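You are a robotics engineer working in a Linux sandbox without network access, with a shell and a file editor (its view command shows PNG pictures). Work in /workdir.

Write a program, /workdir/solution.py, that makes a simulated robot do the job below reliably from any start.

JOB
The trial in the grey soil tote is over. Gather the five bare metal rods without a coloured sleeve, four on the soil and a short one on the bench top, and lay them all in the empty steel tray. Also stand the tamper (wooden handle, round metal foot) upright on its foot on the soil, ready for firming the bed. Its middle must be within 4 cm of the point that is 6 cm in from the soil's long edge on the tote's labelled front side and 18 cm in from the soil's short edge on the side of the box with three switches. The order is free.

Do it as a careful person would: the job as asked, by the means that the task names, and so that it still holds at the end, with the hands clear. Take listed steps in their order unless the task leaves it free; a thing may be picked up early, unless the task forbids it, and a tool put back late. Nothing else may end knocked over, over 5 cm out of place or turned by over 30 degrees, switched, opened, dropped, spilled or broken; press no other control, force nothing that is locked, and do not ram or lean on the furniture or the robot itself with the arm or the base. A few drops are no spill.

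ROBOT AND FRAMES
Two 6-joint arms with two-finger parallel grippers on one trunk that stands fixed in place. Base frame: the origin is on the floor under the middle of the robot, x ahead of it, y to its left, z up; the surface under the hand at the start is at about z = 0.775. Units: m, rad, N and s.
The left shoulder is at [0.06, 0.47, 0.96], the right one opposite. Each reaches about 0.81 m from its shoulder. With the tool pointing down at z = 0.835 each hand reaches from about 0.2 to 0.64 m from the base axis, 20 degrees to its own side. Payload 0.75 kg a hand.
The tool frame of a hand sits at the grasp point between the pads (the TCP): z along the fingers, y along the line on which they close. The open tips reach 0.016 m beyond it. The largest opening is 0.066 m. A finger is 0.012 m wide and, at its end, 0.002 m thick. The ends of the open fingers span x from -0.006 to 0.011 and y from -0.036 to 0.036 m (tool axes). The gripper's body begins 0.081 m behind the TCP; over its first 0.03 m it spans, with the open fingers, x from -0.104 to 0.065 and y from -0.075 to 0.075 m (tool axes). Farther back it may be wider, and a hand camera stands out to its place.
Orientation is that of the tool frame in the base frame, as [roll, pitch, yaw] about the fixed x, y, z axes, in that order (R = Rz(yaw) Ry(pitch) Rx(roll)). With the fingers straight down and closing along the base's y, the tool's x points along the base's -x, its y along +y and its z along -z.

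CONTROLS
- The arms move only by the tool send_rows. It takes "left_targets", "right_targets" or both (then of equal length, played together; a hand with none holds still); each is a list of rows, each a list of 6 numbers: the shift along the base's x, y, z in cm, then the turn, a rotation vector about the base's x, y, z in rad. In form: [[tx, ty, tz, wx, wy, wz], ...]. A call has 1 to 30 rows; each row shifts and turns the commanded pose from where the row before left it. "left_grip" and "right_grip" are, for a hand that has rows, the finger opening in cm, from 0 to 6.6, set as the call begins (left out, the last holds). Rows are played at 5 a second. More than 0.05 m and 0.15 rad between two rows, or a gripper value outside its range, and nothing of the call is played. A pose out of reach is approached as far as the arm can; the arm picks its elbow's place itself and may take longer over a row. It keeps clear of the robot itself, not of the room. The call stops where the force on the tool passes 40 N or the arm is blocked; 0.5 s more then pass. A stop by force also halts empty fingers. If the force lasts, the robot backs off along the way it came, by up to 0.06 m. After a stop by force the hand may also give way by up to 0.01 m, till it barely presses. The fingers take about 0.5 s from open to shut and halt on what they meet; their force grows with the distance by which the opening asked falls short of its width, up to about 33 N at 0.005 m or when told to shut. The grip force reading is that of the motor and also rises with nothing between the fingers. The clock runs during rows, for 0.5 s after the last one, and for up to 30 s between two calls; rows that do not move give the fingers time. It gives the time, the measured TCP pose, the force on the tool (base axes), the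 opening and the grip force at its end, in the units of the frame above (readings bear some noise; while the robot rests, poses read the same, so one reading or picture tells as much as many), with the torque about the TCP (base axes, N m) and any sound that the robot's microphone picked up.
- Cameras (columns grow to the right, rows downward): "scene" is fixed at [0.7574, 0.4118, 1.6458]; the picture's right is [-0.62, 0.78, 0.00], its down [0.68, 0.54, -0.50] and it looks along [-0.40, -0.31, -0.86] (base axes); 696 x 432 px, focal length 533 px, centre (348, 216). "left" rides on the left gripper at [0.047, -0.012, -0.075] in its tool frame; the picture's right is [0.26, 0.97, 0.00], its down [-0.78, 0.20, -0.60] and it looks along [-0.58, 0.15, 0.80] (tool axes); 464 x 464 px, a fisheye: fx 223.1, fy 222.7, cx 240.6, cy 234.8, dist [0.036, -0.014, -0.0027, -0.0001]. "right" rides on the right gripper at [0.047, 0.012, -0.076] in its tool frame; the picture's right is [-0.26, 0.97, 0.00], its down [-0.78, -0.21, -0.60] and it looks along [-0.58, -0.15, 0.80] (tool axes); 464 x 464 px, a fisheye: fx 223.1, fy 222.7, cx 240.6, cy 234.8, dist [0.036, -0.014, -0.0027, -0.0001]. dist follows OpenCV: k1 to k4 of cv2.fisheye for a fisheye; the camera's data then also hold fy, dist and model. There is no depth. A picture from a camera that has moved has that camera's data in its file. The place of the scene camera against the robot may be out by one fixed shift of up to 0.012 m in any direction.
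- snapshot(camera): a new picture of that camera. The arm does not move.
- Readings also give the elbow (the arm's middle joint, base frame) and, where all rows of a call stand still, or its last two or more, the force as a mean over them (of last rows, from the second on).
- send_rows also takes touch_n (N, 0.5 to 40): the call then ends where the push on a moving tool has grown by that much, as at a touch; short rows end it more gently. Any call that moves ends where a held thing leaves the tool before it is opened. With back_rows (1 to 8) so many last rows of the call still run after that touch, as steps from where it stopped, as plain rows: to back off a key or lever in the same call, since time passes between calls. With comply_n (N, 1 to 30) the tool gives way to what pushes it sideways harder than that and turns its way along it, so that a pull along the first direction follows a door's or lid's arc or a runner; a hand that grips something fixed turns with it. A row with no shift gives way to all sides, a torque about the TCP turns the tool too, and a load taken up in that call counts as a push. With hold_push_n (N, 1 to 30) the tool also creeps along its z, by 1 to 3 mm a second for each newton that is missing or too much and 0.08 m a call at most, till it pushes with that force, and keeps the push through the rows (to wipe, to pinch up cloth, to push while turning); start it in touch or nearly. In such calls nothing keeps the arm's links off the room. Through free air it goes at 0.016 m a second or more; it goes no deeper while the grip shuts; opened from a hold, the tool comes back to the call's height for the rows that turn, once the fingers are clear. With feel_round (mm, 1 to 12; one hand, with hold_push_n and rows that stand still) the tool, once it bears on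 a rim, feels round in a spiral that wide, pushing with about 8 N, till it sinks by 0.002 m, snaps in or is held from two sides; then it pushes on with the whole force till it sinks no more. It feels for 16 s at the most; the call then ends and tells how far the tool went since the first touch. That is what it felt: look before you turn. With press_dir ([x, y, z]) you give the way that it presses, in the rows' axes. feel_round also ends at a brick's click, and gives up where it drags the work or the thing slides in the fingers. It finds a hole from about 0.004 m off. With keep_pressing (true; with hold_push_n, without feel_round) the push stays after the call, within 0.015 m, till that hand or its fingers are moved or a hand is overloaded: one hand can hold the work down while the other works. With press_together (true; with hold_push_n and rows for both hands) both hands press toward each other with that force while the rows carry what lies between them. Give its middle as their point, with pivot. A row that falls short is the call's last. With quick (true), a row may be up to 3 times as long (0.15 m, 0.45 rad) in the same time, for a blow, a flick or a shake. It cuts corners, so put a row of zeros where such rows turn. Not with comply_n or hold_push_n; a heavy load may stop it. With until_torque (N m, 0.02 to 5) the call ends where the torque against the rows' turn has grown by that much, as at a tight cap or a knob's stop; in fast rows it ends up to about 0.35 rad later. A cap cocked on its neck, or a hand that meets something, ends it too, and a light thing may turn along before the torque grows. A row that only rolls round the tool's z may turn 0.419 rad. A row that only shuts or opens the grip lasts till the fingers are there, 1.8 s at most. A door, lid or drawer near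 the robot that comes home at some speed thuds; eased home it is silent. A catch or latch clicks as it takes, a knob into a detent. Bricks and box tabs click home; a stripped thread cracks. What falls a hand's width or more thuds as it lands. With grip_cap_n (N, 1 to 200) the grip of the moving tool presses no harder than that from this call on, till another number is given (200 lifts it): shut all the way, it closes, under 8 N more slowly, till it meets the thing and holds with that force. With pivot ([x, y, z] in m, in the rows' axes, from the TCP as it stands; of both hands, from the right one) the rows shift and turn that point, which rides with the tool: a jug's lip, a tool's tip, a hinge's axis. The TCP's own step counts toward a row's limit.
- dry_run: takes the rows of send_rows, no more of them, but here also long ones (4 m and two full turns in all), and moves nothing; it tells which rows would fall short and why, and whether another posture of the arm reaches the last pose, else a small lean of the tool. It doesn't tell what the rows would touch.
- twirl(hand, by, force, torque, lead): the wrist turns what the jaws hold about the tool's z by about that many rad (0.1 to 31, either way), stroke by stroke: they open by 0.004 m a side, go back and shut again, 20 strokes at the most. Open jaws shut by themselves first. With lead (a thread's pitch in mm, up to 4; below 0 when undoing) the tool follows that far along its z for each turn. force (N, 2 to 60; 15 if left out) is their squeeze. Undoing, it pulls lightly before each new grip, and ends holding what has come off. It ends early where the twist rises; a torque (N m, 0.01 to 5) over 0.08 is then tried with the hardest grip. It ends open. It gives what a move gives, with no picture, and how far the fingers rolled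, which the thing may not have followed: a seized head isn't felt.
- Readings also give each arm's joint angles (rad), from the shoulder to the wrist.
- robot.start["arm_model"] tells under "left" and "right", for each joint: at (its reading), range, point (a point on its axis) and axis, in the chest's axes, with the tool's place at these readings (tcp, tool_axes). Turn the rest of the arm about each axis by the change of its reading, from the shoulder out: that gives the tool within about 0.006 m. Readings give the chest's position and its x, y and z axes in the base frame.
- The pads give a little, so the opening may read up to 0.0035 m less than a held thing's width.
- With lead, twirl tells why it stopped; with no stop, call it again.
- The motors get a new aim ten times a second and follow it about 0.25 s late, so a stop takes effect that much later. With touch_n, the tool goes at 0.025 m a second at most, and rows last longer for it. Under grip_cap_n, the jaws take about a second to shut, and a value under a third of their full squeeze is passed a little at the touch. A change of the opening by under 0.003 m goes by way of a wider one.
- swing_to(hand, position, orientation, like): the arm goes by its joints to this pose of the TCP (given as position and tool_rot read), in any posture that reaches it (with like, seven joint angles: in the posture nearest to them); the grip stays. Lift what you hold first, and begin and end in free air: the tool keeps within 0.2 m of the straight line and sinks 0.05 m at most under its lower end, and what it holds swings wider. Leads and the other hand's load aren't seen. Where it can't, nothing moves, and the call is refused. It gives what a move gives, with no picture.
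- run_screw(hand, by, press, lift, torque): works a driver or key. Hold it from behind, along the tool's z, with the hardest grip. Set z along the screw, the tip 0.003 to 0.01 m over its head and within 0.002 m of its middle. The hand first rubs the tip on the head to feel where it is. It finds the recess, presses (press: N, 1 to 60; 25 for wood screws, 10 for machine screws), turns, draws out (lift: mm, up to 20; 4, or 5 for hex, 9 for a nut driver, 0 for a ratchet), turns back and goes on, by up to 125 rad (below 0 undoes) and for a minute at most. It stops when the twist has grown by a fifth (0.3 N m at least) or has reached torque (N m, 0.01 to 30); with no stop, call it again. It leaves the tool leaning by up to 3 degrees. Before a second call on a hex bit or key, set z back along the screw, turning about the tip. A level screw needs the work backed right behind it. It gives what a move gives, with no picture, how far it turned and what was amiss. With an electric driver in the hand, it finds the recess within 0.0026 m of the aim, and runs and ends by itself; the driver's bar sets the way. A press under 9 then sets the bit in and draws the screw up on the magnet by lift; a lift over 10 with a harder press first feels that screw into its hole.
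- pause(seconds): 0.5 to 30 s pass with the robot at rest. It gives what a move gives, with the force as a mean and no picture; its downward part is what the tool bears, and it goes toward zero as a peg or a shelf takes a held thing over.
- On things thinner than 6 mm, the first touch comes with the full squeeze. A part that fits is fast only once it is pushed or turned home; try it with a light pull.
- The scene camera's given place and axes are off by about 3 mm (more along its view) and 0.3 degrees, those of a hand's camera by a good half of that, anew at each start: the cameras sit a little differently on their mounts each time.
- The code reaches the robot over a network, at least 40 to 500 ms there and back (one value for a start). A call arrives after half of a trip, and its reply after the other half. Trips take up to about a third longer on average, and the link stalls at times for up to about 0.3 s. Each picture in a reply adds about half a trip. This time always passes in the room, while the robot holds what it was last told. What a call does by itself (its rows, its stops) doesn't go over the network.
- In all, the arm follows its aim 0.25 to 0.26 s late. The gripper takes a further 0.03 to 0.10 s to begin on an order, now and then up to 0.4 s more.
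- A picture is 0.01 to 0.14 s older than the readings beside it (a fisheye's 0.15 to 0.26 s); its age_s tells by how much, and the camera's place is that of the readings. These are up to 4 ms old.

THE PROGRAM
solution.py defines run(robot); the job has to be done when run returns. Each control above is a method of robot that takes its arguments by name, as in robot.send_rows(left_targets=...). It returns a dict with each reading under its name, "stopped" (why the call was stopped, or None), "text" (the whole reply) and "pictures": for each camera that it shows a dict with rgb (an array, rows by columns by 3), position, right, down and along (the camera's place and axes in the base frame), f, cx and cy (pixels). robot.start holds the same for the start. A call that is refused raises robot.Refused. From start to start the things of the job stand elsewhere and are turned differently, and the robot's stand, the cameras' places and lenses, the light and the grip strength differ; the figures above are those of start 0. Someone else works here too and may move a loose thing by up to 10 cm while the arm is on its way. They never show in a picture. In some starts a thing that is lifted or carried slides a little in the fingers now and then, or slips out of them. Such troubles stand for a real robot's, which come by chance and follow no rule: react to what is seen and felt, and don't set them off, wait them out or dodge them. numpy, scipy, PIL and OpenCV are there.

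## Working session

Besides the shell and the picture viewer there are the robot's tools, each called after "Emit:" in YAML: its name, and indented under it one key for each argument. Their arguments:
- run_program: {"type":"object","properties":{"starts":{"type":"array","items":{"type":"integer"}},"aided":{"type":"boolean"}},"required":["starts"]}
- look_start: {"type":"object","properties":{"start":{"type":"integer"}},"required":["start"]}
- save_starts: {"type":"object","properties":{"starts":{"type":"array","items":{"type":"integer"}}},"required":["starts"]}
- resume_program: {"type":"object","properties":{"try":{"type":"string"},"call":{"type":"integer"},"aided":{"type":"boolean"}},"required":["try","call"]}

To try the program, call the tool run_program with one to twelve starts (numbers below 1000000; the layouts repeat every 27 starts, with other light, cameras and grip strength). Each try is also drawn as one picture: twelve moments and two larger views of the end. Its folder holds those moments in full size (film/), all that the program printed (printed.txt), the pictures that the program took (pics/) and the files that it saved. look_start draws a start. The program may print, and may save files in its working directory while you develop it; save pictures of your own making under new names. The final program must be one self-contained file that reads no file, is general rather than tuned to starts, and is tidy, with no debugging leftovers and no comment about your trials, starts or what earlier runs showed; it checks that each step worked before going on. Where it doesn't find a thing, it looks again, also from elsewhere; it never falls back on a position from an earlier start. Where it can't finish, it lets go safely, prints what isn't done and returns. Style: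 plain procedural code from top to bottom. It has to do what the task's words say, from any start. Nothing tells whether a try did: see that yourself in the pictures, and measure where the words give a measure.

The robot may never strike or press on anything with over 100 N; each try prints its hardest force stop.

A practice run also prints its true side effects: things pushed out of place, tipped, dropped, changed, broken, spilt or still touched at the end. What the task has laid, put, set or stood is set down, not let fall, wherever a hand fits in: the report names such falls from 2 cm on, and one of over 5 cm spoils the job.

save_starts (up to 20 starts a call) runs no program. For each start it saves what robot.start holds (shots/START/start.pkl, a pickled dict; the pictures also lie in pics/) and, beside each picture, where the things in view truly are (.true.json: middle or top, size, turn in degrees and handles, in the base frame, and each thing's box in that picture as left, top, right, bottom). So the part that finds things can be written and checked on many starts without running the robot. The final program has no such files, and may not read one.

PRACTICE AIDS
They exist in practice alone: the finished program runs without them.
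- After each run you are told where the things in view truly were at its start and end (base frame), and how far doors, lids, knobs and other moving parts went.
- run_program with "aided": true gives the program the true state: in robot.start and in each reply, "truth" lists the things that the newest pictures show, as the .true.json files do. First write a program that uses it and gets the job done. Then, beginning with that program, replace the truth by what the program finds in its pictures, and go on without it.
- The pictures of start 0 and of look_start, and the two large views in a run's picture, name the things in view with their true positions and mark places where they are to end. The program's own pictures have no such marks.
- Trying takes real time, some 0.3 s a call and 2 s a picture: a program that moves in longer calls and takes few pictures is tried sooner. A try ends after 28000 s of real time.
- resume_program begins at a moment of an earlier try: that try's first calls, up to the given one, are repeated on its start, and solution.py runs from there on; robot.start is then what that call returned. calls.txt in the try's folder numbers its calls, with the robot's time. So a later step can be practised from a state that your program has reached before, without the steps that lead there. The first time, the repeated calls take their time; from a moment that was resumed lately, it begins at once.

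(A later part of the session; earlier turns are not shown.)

```bash
cd /workdir && sed -n 420,820p solution.py
```

```text
            if shortest < rod['length'] < 0.17 and 0.007 < rod['width'] < 0.028 and fresh:
                rods.append(rod)
            strength[rod_distance(view['points'], rod) < 0.014] = 0
        strength[rod_distance(view['points'], dict(place=place, length=0.05)) < 0.012] = 0
    return rods


def find_laid_rods(picture, world):
    """The rods in the tray: bars warmer in colour than its floor and, where a hand's camera sees it glare, darker."""
    tray = world['tray']
    view = top_view(picture, tray[:2], (0.16, 0.16), TRAY_FLOOR + ROD_AXIS, 0.001)
    seen = view['lit'] & clear_of_tamper(view, world['tamper']) & (clear_of_tote(view, world['tote']) > 0.003)
    seen &= outside(view['points'], tray, TRAY_RIM) < -0.008
    shade = 3.5 * (view['log'][..., 2] - view['log'][..., 0]) + ('hand_axes' in picture) * view['log'].mean(-1)
    layers = np.dstack([blurred(view, shade, 0.001), seen]).astype(np.float32)
    local = (view['points'][..., :2] - tray[:2]).astype(np.float32)
    places, spots, edges = [], [], []
    for yaw in np.arange(0, np.pi, np.pi / 60):
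        points = to_world(local, np.r_[tray[:2], yaw].astype(np.float32))
        turned, known = np.moveaxis(at(view, layers, points), -1, 0)
        slope = np.gradient(turned, axis=1) * (known > 0.99)
        slope /= np.abs(slope) + 0.02
        sides = [np.roll(cv2.dilate(way * slope, np.ones((1, 5))), -10 * way, axis=1) for way in (-1, 1)]
        strength = cv2.blur(np.minimum(*[cv2.blur(side, (1, 115)) for side in sides]), (3, 15))
        for row, column in np.argwhere((strength == cv2.dilate(strength, np.ones((41, 9)))) & (strength > 0.3)):
            rows, columns = np.arange(row - 57, row + 58) % len(local), (column + np.array([[-10], [10]])) % len(local)
            if outside(points[rows, column], tray, TRAY_BASE).max() < -0.003:
                places.append(np.r_[points[row, column], yaw].astype(float))
                spots.append(points[rows, columns])
                edges.append([side[rows, column] for side in sides])
    rods, spots, edges = [], np.array(spots), np.array(edges)
    while len(edges) and len(rods) < ROD_COUNT:
        strength = edges.mean(-1).min(-1)
        if strength.max() < 0.38:
            break
        rods.append(dict(place=places[np.argmax(strength)], length=ROD_LENGTH, ends_seen=[True, True],
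                         ground=TRAY_FLOOR, strength=strength.max()))
        alongside = rod_distance(spots.mean(1, keepdims=True), rods[-1]) > 2 * SHAFT
        edges *= np.where(rod_distance(spots, rods[-1]) > 0.0135, 1, 0.55 * alongside)
    return rods


def tamper_balls(tamper):
    """The tamper as a chain of balls (centre, radius)."""
    foot, axis = tamper['foot'], tamper['axis']
    side = np.cross(axis, [1, 0, 0] if axis[2] > 0.7 else UP)
    side /= np.linalg.norm(side)
    ring = [np.cos(a) * side + np.sin(a) * np.cross(axis, side) for a in np.arange(0, 2 * np.pi, np.pi / 6)]
    balls = [(foot + 0.006 * axis + 0.027 * spoke, 0.011) for spoke in ring] + [(foot + 0.006 * axis, 0.02)]
    balls += [(foot + height * axis, 0.009) for height in np.arange(0.02, HANDLE_FROM, 0.01)]
    balls += [(foot + height * axis, HANDLE_RADIUS + 0.001) for height in np.arange(HANDLE_FROM + 0.01, 0.126, 0.01)]
    return balls


def tamper_places(places, ground, lying):
    """Feet and axes of tampers that stand or lie with the point at which they are gripped over these places."""
    slant = LYING_SLANT if lying else 0.0
    axes = np.c_[np.sin(slant) * heading(places[:, 2]), np.full(len(places), np.cos(slant))]
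    grips = np.c_[places[:, :2], np.full(len(places), ground + (LYING_GRIP if lying else HANDLE_GRIP))]
    return grips - HANDLE_GRIP * axes, axes


def tamper_fit(picture, feet, axes):
    """How well a picture shows tampers with these feet and axes: the wooden handle, and the grey disc and shaft."""
    feet, axes = feet[:, None], axes[:, None]

    def look(name, points):
        return sample(picture[name], project(picture, points))

    handle = feet + np.linspace(HANDLE_FROM + 0.006, TAMPER_HEIGHT - 0.012, 7)[:, None] * axes
    side = unit(np.cross(axes, handle - picture['position']))
    ends = feet + np.array([HANDLE_FROM - 0.014, TAMPER_HEIGHT + 0.012])[:, None] * axes
    wooden = (sum(look('wood', handle + 0.008 * way * side) - look('wood', handle + 0.021 * way * side)
                  for way in (-1, 1)).mean(-1) / 2 - 0.15 * look('wood', ends).sum(-1))
    level, angles = unit(np.cross(axes, UP + [1e-6, 0, 0])), np.arange(0.1, 2 * np.pi, np.pi / 8)[:, None]
    spokes = np.cos(angles) * level + np.sin(angles) * np.cross(axes, level)
    rim = feet + FOOT_HEIGHT / 2 * axes + FOOT_RADIUS * spokes
    normals = unit(np.cross(np.cross(axes, spokes), rim - picture['position']))
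    normals *= np.sign((normals * spokes).sum(-1, keepdims=True))
    rim += FOOT_HEIGHT / 2 * np.sign((normals * axes).sum(-1, keepdims=True)) * axes
    grey = (1 - look('brown', rim - 0.004 * normals)) * look('lit', rim - 0.004 * normals)
    if 'hand_axes' in picture:
        grey *= ~behind_fingers(picture, rim)
    step = np.abs(look('log', rim + 0.004 * normals) - look('log', rim - 0.004 * normals)).mean(-1)
    edge = np.maximum(look('brown', rim + 0.004 * normals), np.minimum(step / 0.6, 0.7))
    shaft = feet + np.linspace(FOOT_HEIGHT + 0.014, HANDLE_FROM - 0.006, 3)[:, None] * axes
    lights = [look('log', shaft + offset * side[:, :1]).mean((1, 2)) for offset in np.linspace(-0.011, 0.011, 9)]
    return 0.55 * wooden, 0.38 * (grey * edge).mean(-1) + 0.07 * np.minimum(np.ptp(lights, axis=0), 1)


def find_tamper(picture, tote, ground, middle, half):
    """The tamper, standing or lying on this ground, and how well it fits the picture."""
    def in_sight(points):
        past_rim = slide(points, picture['position'], points[:, 2:], np.maximum(points[:, 2:], RIM))
        return (outside(past_rim, tote, TOTE_RIM) > -0.005) | (ground == SOIL)

    found = []
    for lying in (False, True):
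        def score(places):
            feet, axes = tamper_places(places, ground, lying)
            inside = np.maximum(outside(feet, tote, TOTE_BED), outside(places, tote, TOTE_BED))
            beside = np.minimum(outside(feet, tote, TOTE_BASE), outside(places, tote, TOTE_BASE))
            likely = (-inside if ground == SOIL else beside) > (0 if lying else FOOT_RADIUS) - 0.01
            grips = feet + HANDLE_GRIP * axes
            likely &= (sample(picture['wood'], project(picture, grips)) > 0.2) & in_sight(grips + 0.015 * UP)
            if 'hand_axes' in picture:
                likely &= (np.linalg.norm(grips - picture['position'], axis=1) < 0.5) & ~behind_fingers(picture, grips)
            scores = np.zeros(len(places))
            if likely.any():
                wood, metal = tamper_fit(picture, feet[likely], axes[likely])
                scores[likely] = wood + metal * in_sight(feet[likely] + 0.015 * UP)
            return scores

        place, quality = best_place(score, (*middle, 0), (*half, np.pi * lying), (0.006, 0.006, 0.2), 4)
        feet, axes = tamper_places(place[None], ground, lying)
        found.append(dict(foot=feet[0], axis=axes[0], ground=ground, lying=lying, quality=quality))
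    return max(found, key=lambda tamper: tamper['quality'] - 0.03 * tamper['lying'])


# ---------------------------------------------------------------- where the hand truly is

def grain(view, tote):
    """The fine texture of the brown ground in a top view (zero elsewhere), and where that ground is."""
    ground = (view['brown'] > 0.5) & view['lit'] & (clear_of_tote(view, tote) > 0.004)
    ground = cv2.morphologyEx(ground.astype(np.uint8), cv2.MORPH_CLOSE, np.ones((3, 3)))
    ground = cv2.erode(ground, np.ones((3, 3))).astype(np.float32)
    layers = np.dstack([view['log'].mean(-1), 2 * (view['log'][..., 1] - view['log'][..., 2])]) * ground[..., None]
    fine, coarse = [blurred(view, layers, size) / (blurred(view, ground, size)[..., None] + 1e-4)
                    for size in (0.0015, 0.008)]
    return np.clip(fine - coarse, -0.2, 0.2) * ground[..., None], ground


def shifted(picture, change):
    """The picture with its camera shifted by change[:3] and turned by change[3:]."""
    turn = Rotation.from_rotvec(change[3:]).as_matrix()
    return dict(picture, position=picture['position'] + change[:3], axes=picture['axes'] @ turn.T,
                hand_axes=turn @ picture['hand_axes'])


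def match_ground(picture, scene, tote, reach):
    """Patches of ground in both pictures: their directions in the hand camera, their places and their likeness."""
    sights, places, likeness = [], [], []
    step, size = 0.0015, 14
    slack = int(np.ceil(reach / step))
    for z in (BENCH, SOIL_GRAIN):
        half = min(0.3, 1.7 * (picture['position'][2] - z) + 0.03)
        view = top_view(picture, picture['position'][:2], (half, half), z, step)
        mine, my_ground = grain(view, tote)
        theirs, their_ground = grain(top_view(scene, picture['position'][:2], (half, half), z, step), tote)
        theirs = np.pad(theirs, ((slack, slack), (slack, slack), (0, 0)))
        for row in range(size, len(mine) - size, size):
            for column in range(size, len(mine) - size, size):
                patch = np.s_[row - size:row + size + 1, column - size:column + size + 1]
                if my_ground[patch].mean() < 0.45 or their_ground[patch].mean() < 0.35:
                    continue
                window = theirs[row - size:row + size + 1 + 2 * slack, column - size:column + size + 1 + 2 * slack]
                fits = cv2.matchTemplate(window, mine[patch], cv2.TM_CCORR_NORMED)
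                i, j = np.unravel_index(np.argmax(fits), fits.shape)
                if fits[i, j] < 0.3 or min(i, j) == 0 or max(i, j) == 2 * slack:
                    continue
                fraction = [(a - c) / (2 * (a - 2 * b + c) - 1e-9)
                            for a, b, c in (fits[i - 1:i + 2, j], fits[i, j - 1:j + 2])]
                point = view['points'][row, column]
                sights.append(picture['axes'] @ (point - picture['position']))
                places.append(point + step * np.array([i - slack + fraction[0], j - slack + fraction[1], 0]))
                likeness.append(fits[i, j])
    return np.array(sights), np.array(places), np.array(likeness)


def register(picture, scene, tote, doubt):
    """Correct a hand camera's place by the ground's texture in the scene picture.  None if too little matches."""
    change = np.zeros(6)
    for reach, scales in ((doubt, (0.015, 0.007, 0.003)), (0.007, (0.003, 0.002))):
        sights, places, likeness = match_ground(shifted(picture, change), scene, tote, reach)
        if len(places) < 10:
            return None

        def misses(trial):
            camera = shifted(picture, trial)
            rays = sights @ camera['axes']
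            depth = (places[:, 2] - camera['position'][2]) / rays[:, 2]
            return (camera['position'] + rays * depth[:, None] - places)[:, :2]

        for scale in np.repeat(scales, 3):
            weights = likeness / (1 + (np.linalg.norm(misses(change), axis=1) / scale) ** 2)
            change = least_squares(lambda trial: np.r_[(misses(trial) * weights[:, None]).ravel() / 0.002,
                                                       trial[:3] / (doubt / 4), trial[3:] / doubt], change).x
    agreeing = np.linalg.norm(misses(change), axis=1) < 0.003
    return shifted(picture, change) if agreeing.sum() >= 10 and agreeing.mean() > 0.5 else None


# ---------------------------------------------------------------- the arms

def tool_axes(poses):
    return Rotation.from_euler('ZXY', poses[..., 3:] * [1, 1, -1]).as_matrix() * [-1, 1, -1]


def bearing(arm, points):
    """The direction in which points lie from the arm's shoulder."""
    offset = points[..., :2] - SHOULDER[arm['side']][:2]
    return np.arctan2(offset[..., 1], offset[..., 0])


def within_turn(arm, points, yaw):
    """The same yaw, counted the way that the wrist can turn to it."""
    return bearing(arm, points) + wrap(yaw - bearing(arm, points))


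def posture(arm, poses):
    """For true poses: the distance from shoulder to wrist, and the wrist's three joint angles."""
    axes = tool_axes(poses)
    wrist = poses[..., :3] - HAND_LENGTH * axes[..., 2] - arm['wrist_offset']
    to_wrist = wrist - SHOULDER[arm['side']]
    reach = np.linalg.norm(to_wrist, axis=-1)
    at_wrist = np.arccos(np.clip((reach ** 2 + FOREARM ** 2 - UPPER_ARM ** 2) / (2 * reach * FOREARM), -1, 1))
    dip = at_wrist - np.arcsin(to_wrist[..., 2] / reach)
    forearm = Rotation.from_euler('yz', np.stack([dip, bearing(arm, wrist)], -1)).as_matrix()
    hand = np.swapaxes(forearm, -1, -2) @ axes
    return (reach, np.arctan2(hand[..., 1, 2], -hand[..., 2, 2]), np.arccos(np.clip(hand[..., 0, 2], -1, 1)),
            np.arctan2(hand[..., 0, 1], -hand[..., 0, 0]))


def strain(arm, poses):
    """How awkward poses are for the arm: 0 when easy, over 1 when not to be relied on."""
    reach, swivel, bend, spin = posture(arm, poses)
    limits = [(reach - EASY_REACH) / (FULL_REACH - EASY_REACH), (0.325 - reach) / 0.06, (np.abs(swivel) - 1.6) / 0.6,
              (0.55 - bend) / 0.25, (bend - 1.95) / 0.15, (np.abs(spin) - 2.6) / 0.3]
    return np.clip(np.maximum.reduce(limits), 0, None)


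def take_readings(arm, reply):
    """Note a reply's readings, and the hand's true pose by the shift and the wrist's slack that were last seen."""
    side = arm['side']
    position = np.array(reply[side + '_position'], float)
    read_axes = Rotation.from_euler('xyz', reply[side + '_tool_rot']).as_matrix()
    forearm = unit(position - HAND_LENGTH * read_axes[:, 2] - reply[side + '_elbow'])
    hinges = np.c_[forearm, unit(np.cross(forearm, read_axes[:, 2])), read_axes[:, 2]]
    axes = Rotation.from_rotvec(hinges @ arm['slack']).as_matrix() @ read_axes
    yaw, roll, pitch = Rotation.from_matrix(axes * [-1, 1, -1]).as_euler('ZXY') * [1, 1, -1]
    arm.update(read_position=position, read_axes=read_axes, hinges=hinges,
               pose=np.r_[position + arm['offset'], within_turn(arm, position, yaw), roll, pitch],
               wrist_offset=arm['offset'] - HAND_LENGTH * (axes - read_axes)[:, 2],
               gap=reply[side + '_finger_gap'], bearing_force=reply[side + '_contact_force'][2])


def between(start, goal, shares):
    """Poses on the way from one pose to another.  The hand's lean changes evenly in the room, whatever its yaw does."""
    poses = start + shares[:, None] * (goal - start)
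    if np.abs(poses[:, 5]).max() < 1.1:
        ends = tool_axes(np.array([start, goal]))[..., 2]
        pointing = ends[0] + shares[:, None] * (ends[1] - ends[0])
        poses[:, 4] = np.arctan2((pointing[:, :2] * across(poses[:, 3])).sum(-1), -pointing[:, 2])
        poses[:, 5] = np.arcsin((unit(pointing)[:, :2] * heading(poses[:, 3])).sum(-1))
    return poses


def steps_of(poses):
    """The shifts and turns from each pose to the next."""
    axes = tool_axes(poses)
    return np.diff(poses[:, :3], axis=0), Rotation.from_matrix(axes[1:] @ np.swapaxes(axes[:-1], 1, 2)).as_rotvec()


def rows_through(poses, pace):
    """Rows that lead through these poses at about pace metres a row, easing in and out."""
    path = np.vstack([poses[:1]] + [between(a, b, np.linspace(0.05, 1, 20)) for a, b in zip(poses, poses[1:])])
    shifts, turns = [np.linalg.norm(steps, axis=1) for steps in steps_of(path)]
    effort = np.r_[0, np.cumsum(np.maximum(shifts / pace, turns / min(0.12, 5 * pace)) + 1e-9)]
    share = np.linspace(0, 1, int(effort[-1]) + 2)
    moments = effort[-1] * (0.7 * share + 0.15 * (1 - np.cos(np.pi * share)))
    shifts, turns = steps_of(np.array([np.interp(moments, effort, column) for column in path.T]).T)
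    return np.c_[100 * shifts, turns].tolist()


def play(robot, arm, rows, grip=None, **options):
    """Send rows.  Tells whether they all ran, with the load still in the hand."""
    if grip is not None:
        options[arm['side'] + '_grip'] = 100 * float(np.clip(grip, 0, WIDE_OPEN))
    for first in range(0, len(rows), 30):
        try:
            reply = robot.send_rows(**{arm['side'] + '_targets': rows[first:first + 30]}, **options)
        except robot.Refused as refusal:
            print('A move was refused:', refusal)
            return False
        take_readings(arm, reply)
        if arm['load'] and (arm['gap'] < 0.006 or 'left the tool' in str(reply['stopped'])):
            print('The load slipped out of the fingers.')
            arm.update(load=[], slipped=True)
            return False
        if reply['stopped']:
            return False
    return True


def glide(robot, arm, goals, pace=0.03, grip=None):
    """Move from where the hand is through these poses.  Tells whether it ran to the end."""
    return play(robot, arm, rows_through(np.array([arm['pose'], *goals]), pace) + [STILL], grip)


def set_fingers(robot, arm, gap):
    """Open or shut the fingers.  A stop by force halts them and eases the arm, so they get a second go."""
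    return any(play(robot, arm, [STILL] * 2, gap) for _ in range(2))


def settle(robot, arm, goal, level, height, grip=None):
    """Move to a pose and make up for what the soft joints leave undone.  Tells whether the hand got there."""
    stops = 0
    for _ in range(5):
        miss = goal - arm['pose']
        if (np.linalg.norm(miss[:2]) < level and abs(miss[2]) < height and np.abs(miss[3:]).max() < 0.03 + 4 * level
                and (grip is None or abs(arm['gap'] - grip) < 0.003)):
            return True
        stops += not glide(robot, arm, [goal], 0.018, grip)
        if stops > 1 or arm['slipped']:
            return False
    miss = goal - arm['pose']
    return np.linalg.norm(miss[:2]) < level + 0.004 and abs(miss[2]) < height + 0.01


def travel(robot, arm, world, goal, grip=None, may_lean=1.0):
    """Go over everything to a pose in free air, making sure of the height first.  Tells whether the hand got there."""
    pace = 0.025 if arm['load'] else 0.035
    for _ in range(3):
        way = plan_way(arm, world, goal, may_lean)
        done, going = 0, True
        for stop in (0, np.argmax(way[:, 2] > way[:, 2].max() - 0.01)):
            if going and stop >= done and way[stop, 2] > arm['pose'][2] + 0.01:
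                going = glide(robot, arm, way[done:stop + 1], pace) and settle(robot, arm, way[stop], 0.02, 0.015)
                done = stop + 1
        if going and glide(robot, arm, [*way[done:], goal], pace, grip) and settle(robot, arm, goal, 0.012, 0.015):
            return True
        if arm['slipped']:
            break
    return False


def sink(robot, arm, goal):
    """Go down to a pose, or till the fingertips bear on something.  Gives how far above the pose the hand stays."""
    for _ in range(3):
        before = arm['pose'][2]
        ran = glide(robot, arm, [goal], 0.01)
        if not ran or arm['pose'][2] < goal[2] + 0.004 or arm['bearing_force'] > 9 or before - arm['pose'][2] < 0.002:
            break
    return arm['pose'][2] - goal[2]


def touch_down(robot, arm, z):
    """Let the hand sink gently till it bears on something, at about height z if nothing is in the way."""
    for _ in range(3):
        before = arm['pose'][2]
        count = int(np.clip((before - z) / 0.003, 0, 20)) + 6
        if not play(robot, arm, [STILL] * count, hold_push_n=6, press_dir=[0, 0, -1]):
            return False
        if arm['pose'][2] < z + 0.002 or before - arm['pose'][2] < 0.002:
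            break
    return True


def hand_picture(robot, arm, world):
    """Look through the hand's camera and learn from the picture where the hand truly is."""
    reply = robot.pause(seconds=PICTURE_AGE)
    take_readings(arm, reply)
    picture = prepared(robot.snapshot(camera=arm['side'])['pictures'][arm['side']], arm['cast'])
    eye, hand_axes = (picture['position'] - arm['read_position']) @ arm['read_axes'], tool_axes(arm['pose'])
    picture.update(position=arm['pose'][:3] + hand_axes @ eye, axes=picture['axes'] @ arm['read_axes'] @ hand_axes.T,
                   hand_axes=hand_axes, eye_in_hand=eye, gap=arm['gap'], located=False)
    for centre, radius in arm['load']:
        pixel = project(picture, arm['pose'][:3] + hand_axes @ centre)
        size = 1.15 * picture['f'] * np.arcsin(min((radius + 0.003) / np.linalg.norm(centre - eye), 1))
        cv2.circle(picture['lit'], tuple(int(value) for value in pixel), int(size), 0, -1)
    found = register(picture, world['scene'], world['tote'], 0.025 if arm['located'] else 0.06)
    if found is not None:
        picture = dict(found, located=True)
        turn = Rotation.from_matrix(picture['hand_axes'] @ arm['read_axes'].T).as_rotvec()
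        arm.update(offset=picture['position'] - picture['hand_axes'] @ eye - arm['read_position'],
                   slack=np.linalg.solve(arm['hinges'], turn), located=True)
        take_readings(arm, reply)
    return picture


# ---------------------------------------------------------------- choosing poses

def wires(corners, ends):
    """Points on the edges of a prism in tool axes: corners (x, z), and for each corner its two ends in y."""
    faces = [np.c_[np.array(corners)[:, 0], np.broadcast_to(y, len(corners)), np.array(corners)[:, 1]] for y in ends]
    pairs = [pair for face in faces for pair in zip(face, np.roll(face, 1, axis=0))] + list(zip(*faces))
    return np.vstack([np.linspace(a, b, 1 + int(np.linalg.norm(b - a) / 0.008), endpoint=False) for a, b in pairs])


def finger_points(gap):
    thickness = np.interp(np.array(FINGER)[:, 1], [-0.064, 0.016], [0.038, 0.003])
    return np.vstack([wires(FINGER, (side * gap / 2, side * (gap / 2 + thickness))) for side in (-1, 1)])


def body_points():
    return np.vstack([wires(corners, (-half, half)) for corners, half in HAND_PARTS])


def placed(poses, points):
    """Where points given in tool axes lie with the hand at each of these poses."""
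    return poses[:, None, :3] + points @ np.swapaxes(tool_axes(poses), 1, 2)
```

```bash
cd /workdir && sed -n 820,1200p solution.py
```

```text
def beside_or_over(level, height):
    """Distance from a column, given the level distance from its side and the height over its top."""
    return np.hypot(np.maximum(level, 0), np.maximum(height, 0)) + np.minimum(np.maximum(level, height), 0)


def room_at(points, world):
    """Least distance of each set of points from the tote's walls, the tray's rim, the tamper and the robot's body."""
    z = points[..., 2]
    wall = np.maximum(outside(points, world['tote'], TOTE_RIM), -outside(points, world['tote'], TOTE_MOUTH))
    rim = np.abs(outside(points, world['tray'], TRAY_RIM) + 0.003) - 0.003
    room = np.minimum.reduce([beside_or_over(wall, z - RIM), beside_or_over(rim, z - TRAY_TOP),
                              beside_or_over(points[..., 0] - PLINTH_FRONT, z - PLINTH_TOP)])
    if world['tamper'] is not None:
        for centre, radius in tamper_balls(world['tamper'])[::2]:
            level = np.linalg.norm(points[..., :2] - centre[:2], axis=-1)
            room = np.minimum(room, beside_or_over(level - radius, z - centre[2] - radius - 0.008))
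    return room.min(-1)


def ground_under(points, world):
    in_tote = outside(points, world['tote'], TOTE_MOUTH) < 0
    return np.where(in_tote, SOIL, np.where(outside(points, world['tray'], TRAY_RIM) < 0, TRAY_FLOOR, BENCH))


def crowding(poses, world, gap):
    """How tight the room is for the hand at these poses: 0 when free, over 1 when it may touch something."""
    body, fingers = placed(poses, body_points()), placed(poses, finger_points(gap))
    body_room = np.minimum(room_at(body, world), (body[..., 2] - ground_under(body, world)).min(-1) - 0.006)
    return np.clip(np.maximum((0.02 - body_room) / 0.016, 1 - room_at(fingers, world) / 0.012), 0, None)


def grid(*axes):
    """All combinations of these values, as one flat array for each."""
    return [values.ravel() for values in np.meshgrid(*axes, indexing='ij')]


def penalty(level):
    """Cost of a strain or a crowding: slight while well under 1, forbidding beyond."""
    return np.clip(level, 0, None) ** 2 + FORBIDDEN * (level > 1)


def cheapest(poses, costs, world, gap):
    """The best of the poses and its cost.  Their crowding is worked out for the promising ones only."""
    order = np.argsort(costs)
    best, best_cost = order[0], np.inf
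    for first in range(0, len(order), 200):
        chosen = order[first:first + 200]
        if costs[chosen[0]] >= min(best_cost, FORBIDDEN):
            break
        totals = costs[chosen] + penalty(crowding(poses[chosen], world, gap))
        if totals.min() < best_cost:
            best, best_cost = chosen[np.argmin(totals)], totals.min()
    return poses[best], best_cost


def above(poses, height):
    return poses + [0, 0, height, 0, 0, 0]


def drawn_back(pose, height):
    """The pose this much higher from which the open fingers come down without sweeping along the line they close on."""
    closing = tool_axes(pose)[:, 1]
    way = UP - closing[2] * closing
    return pose + np.r_[height * way / way[2], 0, 0, 0]


def reach_cost(arm, poses, lift):
    return penalty(np.maximum(strain(arm, poses), strain(arm, above(poses, lift))))


def raised(arm, pose, z, may_lean):
    """The pose above this one at height z, leaning as much more as the arm needs to get there."""
    roll, pitch = grid(np.linspace(-0.45, 0.45, 19) * may_lean, np.linspace(-0.4, 0.4, 17) * may_lean)
    poses = np.r_[pose[:2], z, pose[3:]] + np.c_[np.zeros((len(roll), 4)), roll, pitch]
    return poses[np.argmin(strain(arm, poses) ** 2 + roll ** 2 + 1.5 * pitch ** 2)]


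def poses_at_rod(arm, spots, ground, yaw, roll, pitch):
    """Poses with the pads round a rod's axis at these spots and the lowest fingertip on the ground."""
    poses = np.c_[spots, np.zeros(len(spots)), within_turn(arm, spots, yaw), roll, pitch]
    poses[:, :2] -= (tool_axes(poses) @ PAD)[:, :2]
    tips = np.array([[x, y, z] for x, z in FINGER if z > 0 for y in (-0.012, 0.012)])
    poses[:, 2] = ground - placed(poses, tips)[..., 2].min(-1)
    return poses


def rod_lines(middles, yaw, length):
    return middles[:, None] + np.linspace(-0.5, 0.5, 9)[:, None] * length * heading(yaw)[:, None]


def spacing(lines, rods):
    """Least level distance of each set of points from the axes of these rods."""
    return np.min([rod_distance(lines, rod).min(-1) for rod in rods] + [np.ones(len(lines))], axis=0)


def misses_near(world, side, spot):
    """The grasps with which a hand has failed at this spot."""
    return [grasp for hand, place, grasp in world['misses']
            if hand == side and np.linalg.norm(place[:2] - spot[:2]) < 0.025]


def tried_cost(arm, world, spot, poses):
    """The cost of poses for being like those that have failed at this spot."""
    return sum(2 * np.exp(-(((poses[:, 3:] - grasp[3:]) / 0.15) ** 2).sum(1))
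               for grasp in misses_near(world, arm['side'], spot))


def neighbours(world, rod):
    return [other for other in world['loose'] + world['laid'] if not same_rod(other, rod)]


def plan_rod_grasp(arm, world, rod, opening, near=None):
    """The pose in which to grip a rod, near its middle and clear of its head, and the cost of that pose."""
    flip, shift, roll, lean = grid([0, 1], np.linspace(-0.012, 0.036, 13), np.linspace(-0.45, 0.45, 11),
                                   np.linspace(-0.9, 0.9, 37))
    spots = rod['place'][:2] + shift[:, None] * heading(rod['place'][2])
    poses = poses_at_rod(arm, spots, rod['ground'], rod['place'][2] + np.pi * flip, roll, np.where(flip, -lean, lean))
    clear_of_head = 0.06 - rod['length'] / 2 + 0.016 * np.tan(np.clip(lean, 0, None))
    tips = spots[:, None] + np.array([[-0.5], [0.5]]) * opening * across(rod['place'][2])
    costs = (1.5 * reach_cost(arm, poses, 0.06) + lean ** 2 + 5 * roll ** 2 + (shift / 0.03) ** 2
             + (np.maximum(clear_of_head - shift, 0) / 0.008) ** 2 + 0.03 * (poses[:, 3] - bearing(arm, spots)) ** 2
             + 2 * np.clip((0.014 - spacing(tips, neighbours(world, rod))) / 0.008, 0, 1.2) ** 2
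             + tried_cost(arm, world, rod['place'], poses))
    if near is not None:
        costs += 3 * (np.abs(poses[:, 3] - near[3]) > 1)
    return cheapest(poses, costs, world, opening)


def bench_spots(world):
    """The freest spots on the bench in front of the tote, and the cost of leaving a thing there for the left hand."""
    back, aside = grid(np.arange(0.1, 0.28, 0.03), np.arange(-0.27, 0.31, 0.03))
    spots = to_world(np.c_[-TOTE_RIM[0] - back, aside], world['tote'])
    room = np.minimum.reduce([outside(spots, world['tray'], TRAY_RIM), to_local(spots, world['edge'])[:, 0],
                              spacing(spots[:, None], world['loose'])])
    for centre, radius in tamper_balls(world['tamper']) if world['tamper'] else []:
        room = np.minimum(room, np.linalg.norm(spots - centre[:2], axis=1) - radius - 0.02)
    far = np.linalg.norm(spots - SHOULDER['left'][:2], axis=1)
    costs = DETOUR + np.clip((far - 0.52) / 0.07, 0, None) ** 2 + np.clip((0.11 - room) / 0.04, 0, None) ** 2
    freest = room >= min(0.065, room.max())
    return spots[freest], (costs + FORBIDDEN * (room < 0.065))[freest]


def tray_spots(world, length):
    """Middles and yaws with which a rod fits into the tray, and their costs.  The tray fills from its near end."""
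    tray = world['tray']
    quarter, along, aside = grid(range(4), np.linspace(-0.108, 0.108, 55), np.linspace(-0.06, 0.06, 9))
    middles, yaw = to_world(np.c_[along, aside], tray), tray[2] + quarter * np.pi / 2
    lines = rod_lines(middles, yaw, length)
    fill = np.sign(heading(tray[2]) @ [0.5, -1])
    costs = (penalty((0.026 + outside(lines, tray, TRAY_BASE).max(-1)) / 0.018)
             + 3 * np.clip((0.048 - spacing(lines, world['laid'] + world['loose'])) / 0.026, 0, 1.2) ** 2
             + 4 * (0.11 + fill * along)
             + np.where(quarter % 2, (aside / 0.03) ** 2 + 0.5 * (wrap(along, 0.048) / 0.024) ** 2, 2))
    return [values[costs < FORBIDDEN] for values in (middles, yaw, costs)]


def plan_lay(arm, world, held):
    """The pose in which to lay the held rod into the tray or, failing that, on the bench, and the cost of that pose."""
    spots, detour = bench_spots(world)
    spot, quarter = grid(np.arange(len(spots)), range(4))
    plans, regrip = [], DETOUR * (arm['side'] == 'left')
    for ground, (middles, yaw, fit) in ((TRAY_FLOOR, tray_spots(world, held['length'])),
                                        (BENCH, (spots[spot], quarter * np.pi / 2 - 0.8, detour[spot] + regrip))):
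        if len(middles) and not any(cost < DETOUR + regrip for _, cost in plans):
            k, roll, ease = grid(np.arange(len(middles)), np.linspace(-0.3, 0.3, 5), [0, 0.1, 0.2, 0.3])
            poses = poses_at_rod(arm, middles[k] + held['shift'] * heading(yaw[k]), ground, yaw[k], roll,
                                 held['pitch'] - np.sign(held['pitch']) * ease)
            costs = (fit[k] + reach_cost(arm, poses, 0.1) + 3 * roll ** 2 + 8 * ease ** 2
                     + 0.08 * (poses[:, 3] - bearing(arm, poses)) ** 2)
            plans.append(cheapest(poses, costs, world, ROD_OPENING + 0.006))
    return min(plans, key=lambda plan: plan[1])


def tamper_goal(world):
    return np.r_[to_world(TAMPER_GOAL, world['tote']), SOIL]


def plan_standing(arm, world, foot, pitch):
    """The pose in which to stand the held tamper at its goal or, failing that, on the bench, and the cost of that pose.

    foot is the place of its foot in tool axes, pitch the hand's pitch with which it hangs upright.
    """
    spots, detour = bench_spots(world)
    feet, fit = np.vstack([tamper_goal(world), np.c_[spots, np.full(len(spots), BENCH)]]), np.r_[0, detour]
    k, turn, ease = grid(np.arange(len(feet)), np.linspace(-2.7, 2.7, 37), [0, 0.12, 0.24])
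    poses = np.c_[feet[k], bearing(arm, feet[k]) + turn, 0 * turn, pitch - np.sign(pitch) * ease]
    poses[:, :3] += FOOT_RADIUS * np.sin(ease)[:, None] * UP - tool_axes(poses) @ foot
    return cheapest(poses, fit[k] + reach_cost(arm, poses, 0.08) + 0.2 * turn ** 2 + 30 * ease ** 2, world, WIDE_OPEN)


def plan_handle_grasp(arm, world):
    """The pose in which to grip the tamper's handle so that it can then be stood up, and the cost of that pose."""
    tamper, rest = world['tamper'], dict(world, tamper=None)
    if tamper['lying']:
        way, height, roll, lean = grid([1, -1], HANDLE_GRIP - np.array([0, 0.017, 0.034]), np.linspace(-0.4, 0.4, 9),
                                       np.linspace(0.2, 1.1, 10))
        yaw = within_turn(arm, tamper['foot'], np.arctan2(way * tamper['axis'][1], way * tamper['axis'][0]))
        pitch, upright, costs = -way * lean, way * (LYING_SLANT - lean), 3 * roll ** 2
    else:
        height, turn, pitch = grid([HANDLE_GRIP], np.linspace(-1.2, 1.2, 17), np.linspace(0.2, 1.2, 11))
        yaw, roll, upright, costs = bearing(arm, tamper['foot']) + turn, 0 * turn, pitch, turn ** 2
    poses = np.c_[tamper['foot'] + height[:, None] * tamper['axis'], yaw, roll, pitch]
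    poses[:, :3] -= tool_axes(poses) @ HANDLE_PAD
    poses[:, 2] += np.maximum(tamper['ground'] - placed(poses, finger_points(0.04))[..., 2].min(-1), 0)
    costs += (1.5 * reach_cost(arm, poses, 0.07) + 0.5 * pitch ** 2 + tried_cost(arm, world, tamper['foot'], poses)
              + penalty(crowding(poses, rest, HANDLE_OPENING if tamper['lying'] else WIDE_OPEN)))
    for length, angle in set(zip(height[costs < FORBIDDEN], upright[costs < FORBIDDEN])):
        foot = HANDLE_PAD + length * np.array([np.sin(angle), 0, np.cos(angle)])
        costs[(height == length) & (upright == angle)] += plan_standing(arm, rest, foot, angle)[1]
    return poses[np.argmin(costs)], costs.min()


def poses_at_foot(arm, feet, axes, way, pitch):
    """Poses with the pads on the two faces of a lying tamper's foot.  way tells if the tool's y runs up its axis."""
    closing = way[:, None] * axes
    yaw = within_turn(arm, feet, np.arctan2(-closing[:, 0], closing[:, 1]))
    poses = np.c_[feet + FOOT_HEIGHT / 2 * axes, yaw, np.arcsin(closing[:, 2]), pitch]
    poses[:, :3] -= tool_axes(poses) @ FOOT_PAD
    return poses


def plan_turning(arm, world, way):
    """The pose in which to lay the tamper, held by its foot, on the bench, handle toward the left arm, and its cost."""
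    spots, detour = bench_spots(world)
    k, turn, pitch = grid(np.arange(len(spots)), np.linspace(-0.6, 0.6, 5), np.linspace(-0.9, 0.9, 7))
    yaw = bearing(dict(side='left'), spots[k]) + np.pi + turn
    feet, axes = tamper_places(np.c_[spots[k] + 0.035 * heading(yaw), yaw], BENCH, True)
    poses = poses_at_foot(arm, feet, axes, way + 0 * turn, pitch)
    return cheapest(poses, detour[k] + reach_cost(arm, poses, 0.08) + 2 * turn ** 2 + pitch ** 2, world, HANDLE_OPENING)


def plan_foot_grasp(arm, world):
    """The pose in which to take a lying tamper by its foot, to lay it where its handle can be gripped, and its cost."""
    tamper, rest = world['tamper'], dict(world, tamper=None)
    way, pitch = grid([1, -1], np.linspace(-1, 1, 21))
    poses = poses_at_foot(arm, *[np.tile(tamper[part], (len(way), 1)) for part in ('foot', 'axis')], way, pitch)
    costs = (3 + 1.5 * reach_cost(arm, poses, 0.07) + pitch ** 2 + tried_cost(arm, world, tamper['foot'], poses)
             + np.where(way > 0, plan_turning(arm, world, 1)[1], plan_turning(arm, world, -1)[1]))
    return cheapest(poses, costs, rest, HANDLE_OPENING)


def plan_tamper_grasp(arm, world):
    """The pose in which to take the tamper, by its handle or else by its foot, and its cost."""
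    plans = [plan_handle_grasp(arm, world)]
    if world['tamper']['lying'] and plans[0][1] > DETOUR:
        plans.append(plan_foot_grasp(arm, world))
    return min(plans, key=lambda plan: plan[1])


def plan_tamper_rest(arm, world, held):
    """The pose in which to set the held tamper down, and its cost."""
    if held['by_foot']:
        return plan_turning(arm, world, np.sign(held['axis'][1]))
    return plan_standing(arm, world, held['foot'], np.arctan2(-held['axis'][0], -held['axis'][2]))


def plan_way(arm, world, goal, may_lean):
    """Poses along the lowest way to a goal on which the hand and its load pass well over everything."""
    points = np.vstack([body_points()[::3], finger_points(WIDE_OPEN)[::3]]
                       + [centre + radius * np.vstack([np.eye(3), -np.eye(3)]) for centre, radius in arm['load']])
    length = np.linalg.norm((goal - arm['pose'])[:2]) + 0.1 * np.linalg.norm((goal - arm['pose'])[3:])
    shares = np.linspace(0, 1, 2 + int(length / 0.035))
    line = between(arm['pose'], goal, shares)
    slopes = np.maximum(length * (np.abs(shares[:, None] - shares) - shares[1]), 0)
    way = line
    for _ in range(12):
        way = np.array([raised(arm, pose, z, may_lean) for pose, z in zip(line, way[:, 2])])
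        hand = placed(way, points)
        room = np.minimum(room_at(hand, world), (hand[..., 2] - ground_under(hand, world)).min(-1) - 0.01)
        if room.min() > HEADROOM - 0.004:
            break
        wanted = np.where(room < HEADROOM, way[:, 2] + np.minimum(HEADROOM + 0.004 - room, 0.04), 0)
        way[:, 2] = np.maximum(way[:, 2], (wanted - slopes).max(axis=1))
    return way


def view_pose(arm, spot, z, yaws):
    """A pose from which the hand's camera looks down on a spot, as nearly from above it as the arm gets with ease."""
    yaw, back = grid(yaws, np.linspace(0, 0.4, 21))
    spots = spot[:2] + 0.04 * heading(yaw) - back[:, None] * heading(bearing(arm, spot))
    poses = np.c_[spots, 0 * yaw + z, within_turn(arm, spots, yaw), 0 * yaw, 0 * yaw - 0.1]
    return poses[np.argmin(4 * strain(arm, poses) ** 2 + (back / 0.06) ** 2 + 0.3 * np.abs(poses[:, 3]))]


# ---------------------------------------------------------------- looking round

def merged(old, new):
    """A rod by its newer sighting, with the ends that this one doesn't show taken from the older."""
    place, ends_seen = new['place'].copy(), list(new['ends_seen'])
    if not all(ends_seen) and np.cos(place[2] - old['place'][2]) < 0 and old['length'] > new['length']:
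        place[2] += np.pi
        ends_seen.reverse()
    was = to_local(old['place'], place)[0] + np.array([-0.5, 0.5]) * old['length']
    ends = np.array([-0.5, 0.5]) * new['length']
    ends = np.where(ends_seen, ends, [min(ends[0], was[0]), max(ends[1], was[1])])
    place[:2] += ends.mean() * heading(place[2])
    return dict(new, place=place, length=ends[1] - ends[0], ends_seen=ends_seen,
                strength=max(old['strength'], new['strength']))


def mismatch(one, other):
    """How far apart two sightings of a rod are: under 1 if it may just have rolled a little."""
    turn = wrap(one['place'][2] - other['place'][2], np.pi)
    return np.linalg.norm(np.r_[to_local(one['place'], other['place']), turn] / [0.07, 0.03, 0.35])


def same_rod(one, other):
    return (min(rod_distance(one['place'], other), rod_distance(other['place'], one)) < 0.012
            and abs(wrap(one['place'][2] - other['place'][2], np.pi)) < 0.25)


def sure(rod):
    """Whether a sighting is long and clear enough to be nothing but a rod."""
    return rod['length'] > 0.075 and rod['strength'] > 0.68


def rods_missing(world):
    return ROD_COUNT - sum(rod['seen'] for rod in world['laid']) - sum(sure(rod) for rod in world['loose'])


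def see_tray(world, picture):
    """Bring the place of the tray and of what lies in it up to date.  Tells whether the picture shows the tray."""
    old = world['tray']
    tray, quality = find_tray(picture, world['tote'], old) if old is not NOWHERE else (old, 0)
    if quality < 0.4:
        tray, quality = max((tray, quality), find_tray(picture, world['tote']), key=lambda found: found[1])
    tray[2] = old[2] + wrap(tray[2] - old[2], np.pi)
    moved = np.linalg.norm(tray[:2] - old[:2]) > 0.025 or abs(tray[2] - old[2]) > 0.15
    if quality < (0.36 if moved and old is not NOWHERE else 0.3):
        return False
    if moved or picture['located'] and 'hand_axes' in picture:
        world['tray'] = tray
        for rod in world['laid'] + [rod for rod in world['loose'] if rod['ground'] == TRAY_FLOOR]:
            rod['place'] = np.r_[to_world(to_local(rod['place'], old), tray), rod['place'][2] + tray[2] - old[2]]
    return True


def see_laid_rods(world, picture):
    """Follow the laid rods to where they have rolled.  Gives the other rods in the tray: those not set down there."""
    found, laid = find_laid_rods(picture, world), world['laid']
    misses = np.array([[mismatch(old, new) for new in found] for old in laid]).reshape(len(laid), len(found))
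    pairs = {i: j for i, j in zip(*linear_sum_assignment(np.minimum(misses, 1))) if misses[i, j] < 1}
    others = [j for j, rod in enumerate(found) if j not in pairs.values() and rod['strength'] > 0.62]
    if len(others) <= len(laid) - len(pairs):
        pairs.update(zip([i for i in range(len(laid)) if i not in pairs], others))
    for i, j in pairs.items():
        laid[i]['seen'] = True
        if picture['located'] and found[j]['strength'] > 0.55:
            laid[i]['place'] = found[j]['place']
    return [found[j] for j in others if j not in pairs.values()]


def add_loose(world, rod, located):
    """Note a rod that is to be gathered.  A known one is corrected only by a picture whose camera's place is sure."""
    known = [other for other in world['loose'] if same_rod(rod, other) or not located and mismatch(rod, other) < 1]
    if not known:
        world['loose'].append(rod)
    elif located:
        known[0].update(merged(known[0], rod))


def search_areas(world, picture):
    """The middle and the half sizes of the area on each ground in which a picture is searched."""
    front = to_world(np.array([-TOTE_RIM[0] - 0.2, 0.0]), world['tote'])
    if 'hand_axes' in picture:
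        return {SOIL: (world['tote'][:2], (0.2, 0.29)), BENCH: ((front[0], picture['position'][1]), (0.22, 0.3))}
    return {SOIL: (world['tote'][:2], (0.2, 0.29)), BENCH: (front, (0.22, 0.44))}


def see_tamper(world, picture, areas, least=FAINT_FIT):
    """Bring the tamper's place up to date.  Tells whether the picture shows it at least that well in these areas."""
    tamper = max((find_tamper(picture, world['tote'], ground, *area) for ground, area in areas.items()),
                 key=lambda found: found['quality'])
    if tamper['quality'] > least:
        world['tamper'] = tamper
    return tamper['quality'] > least


def over_tray(world, picture):
```

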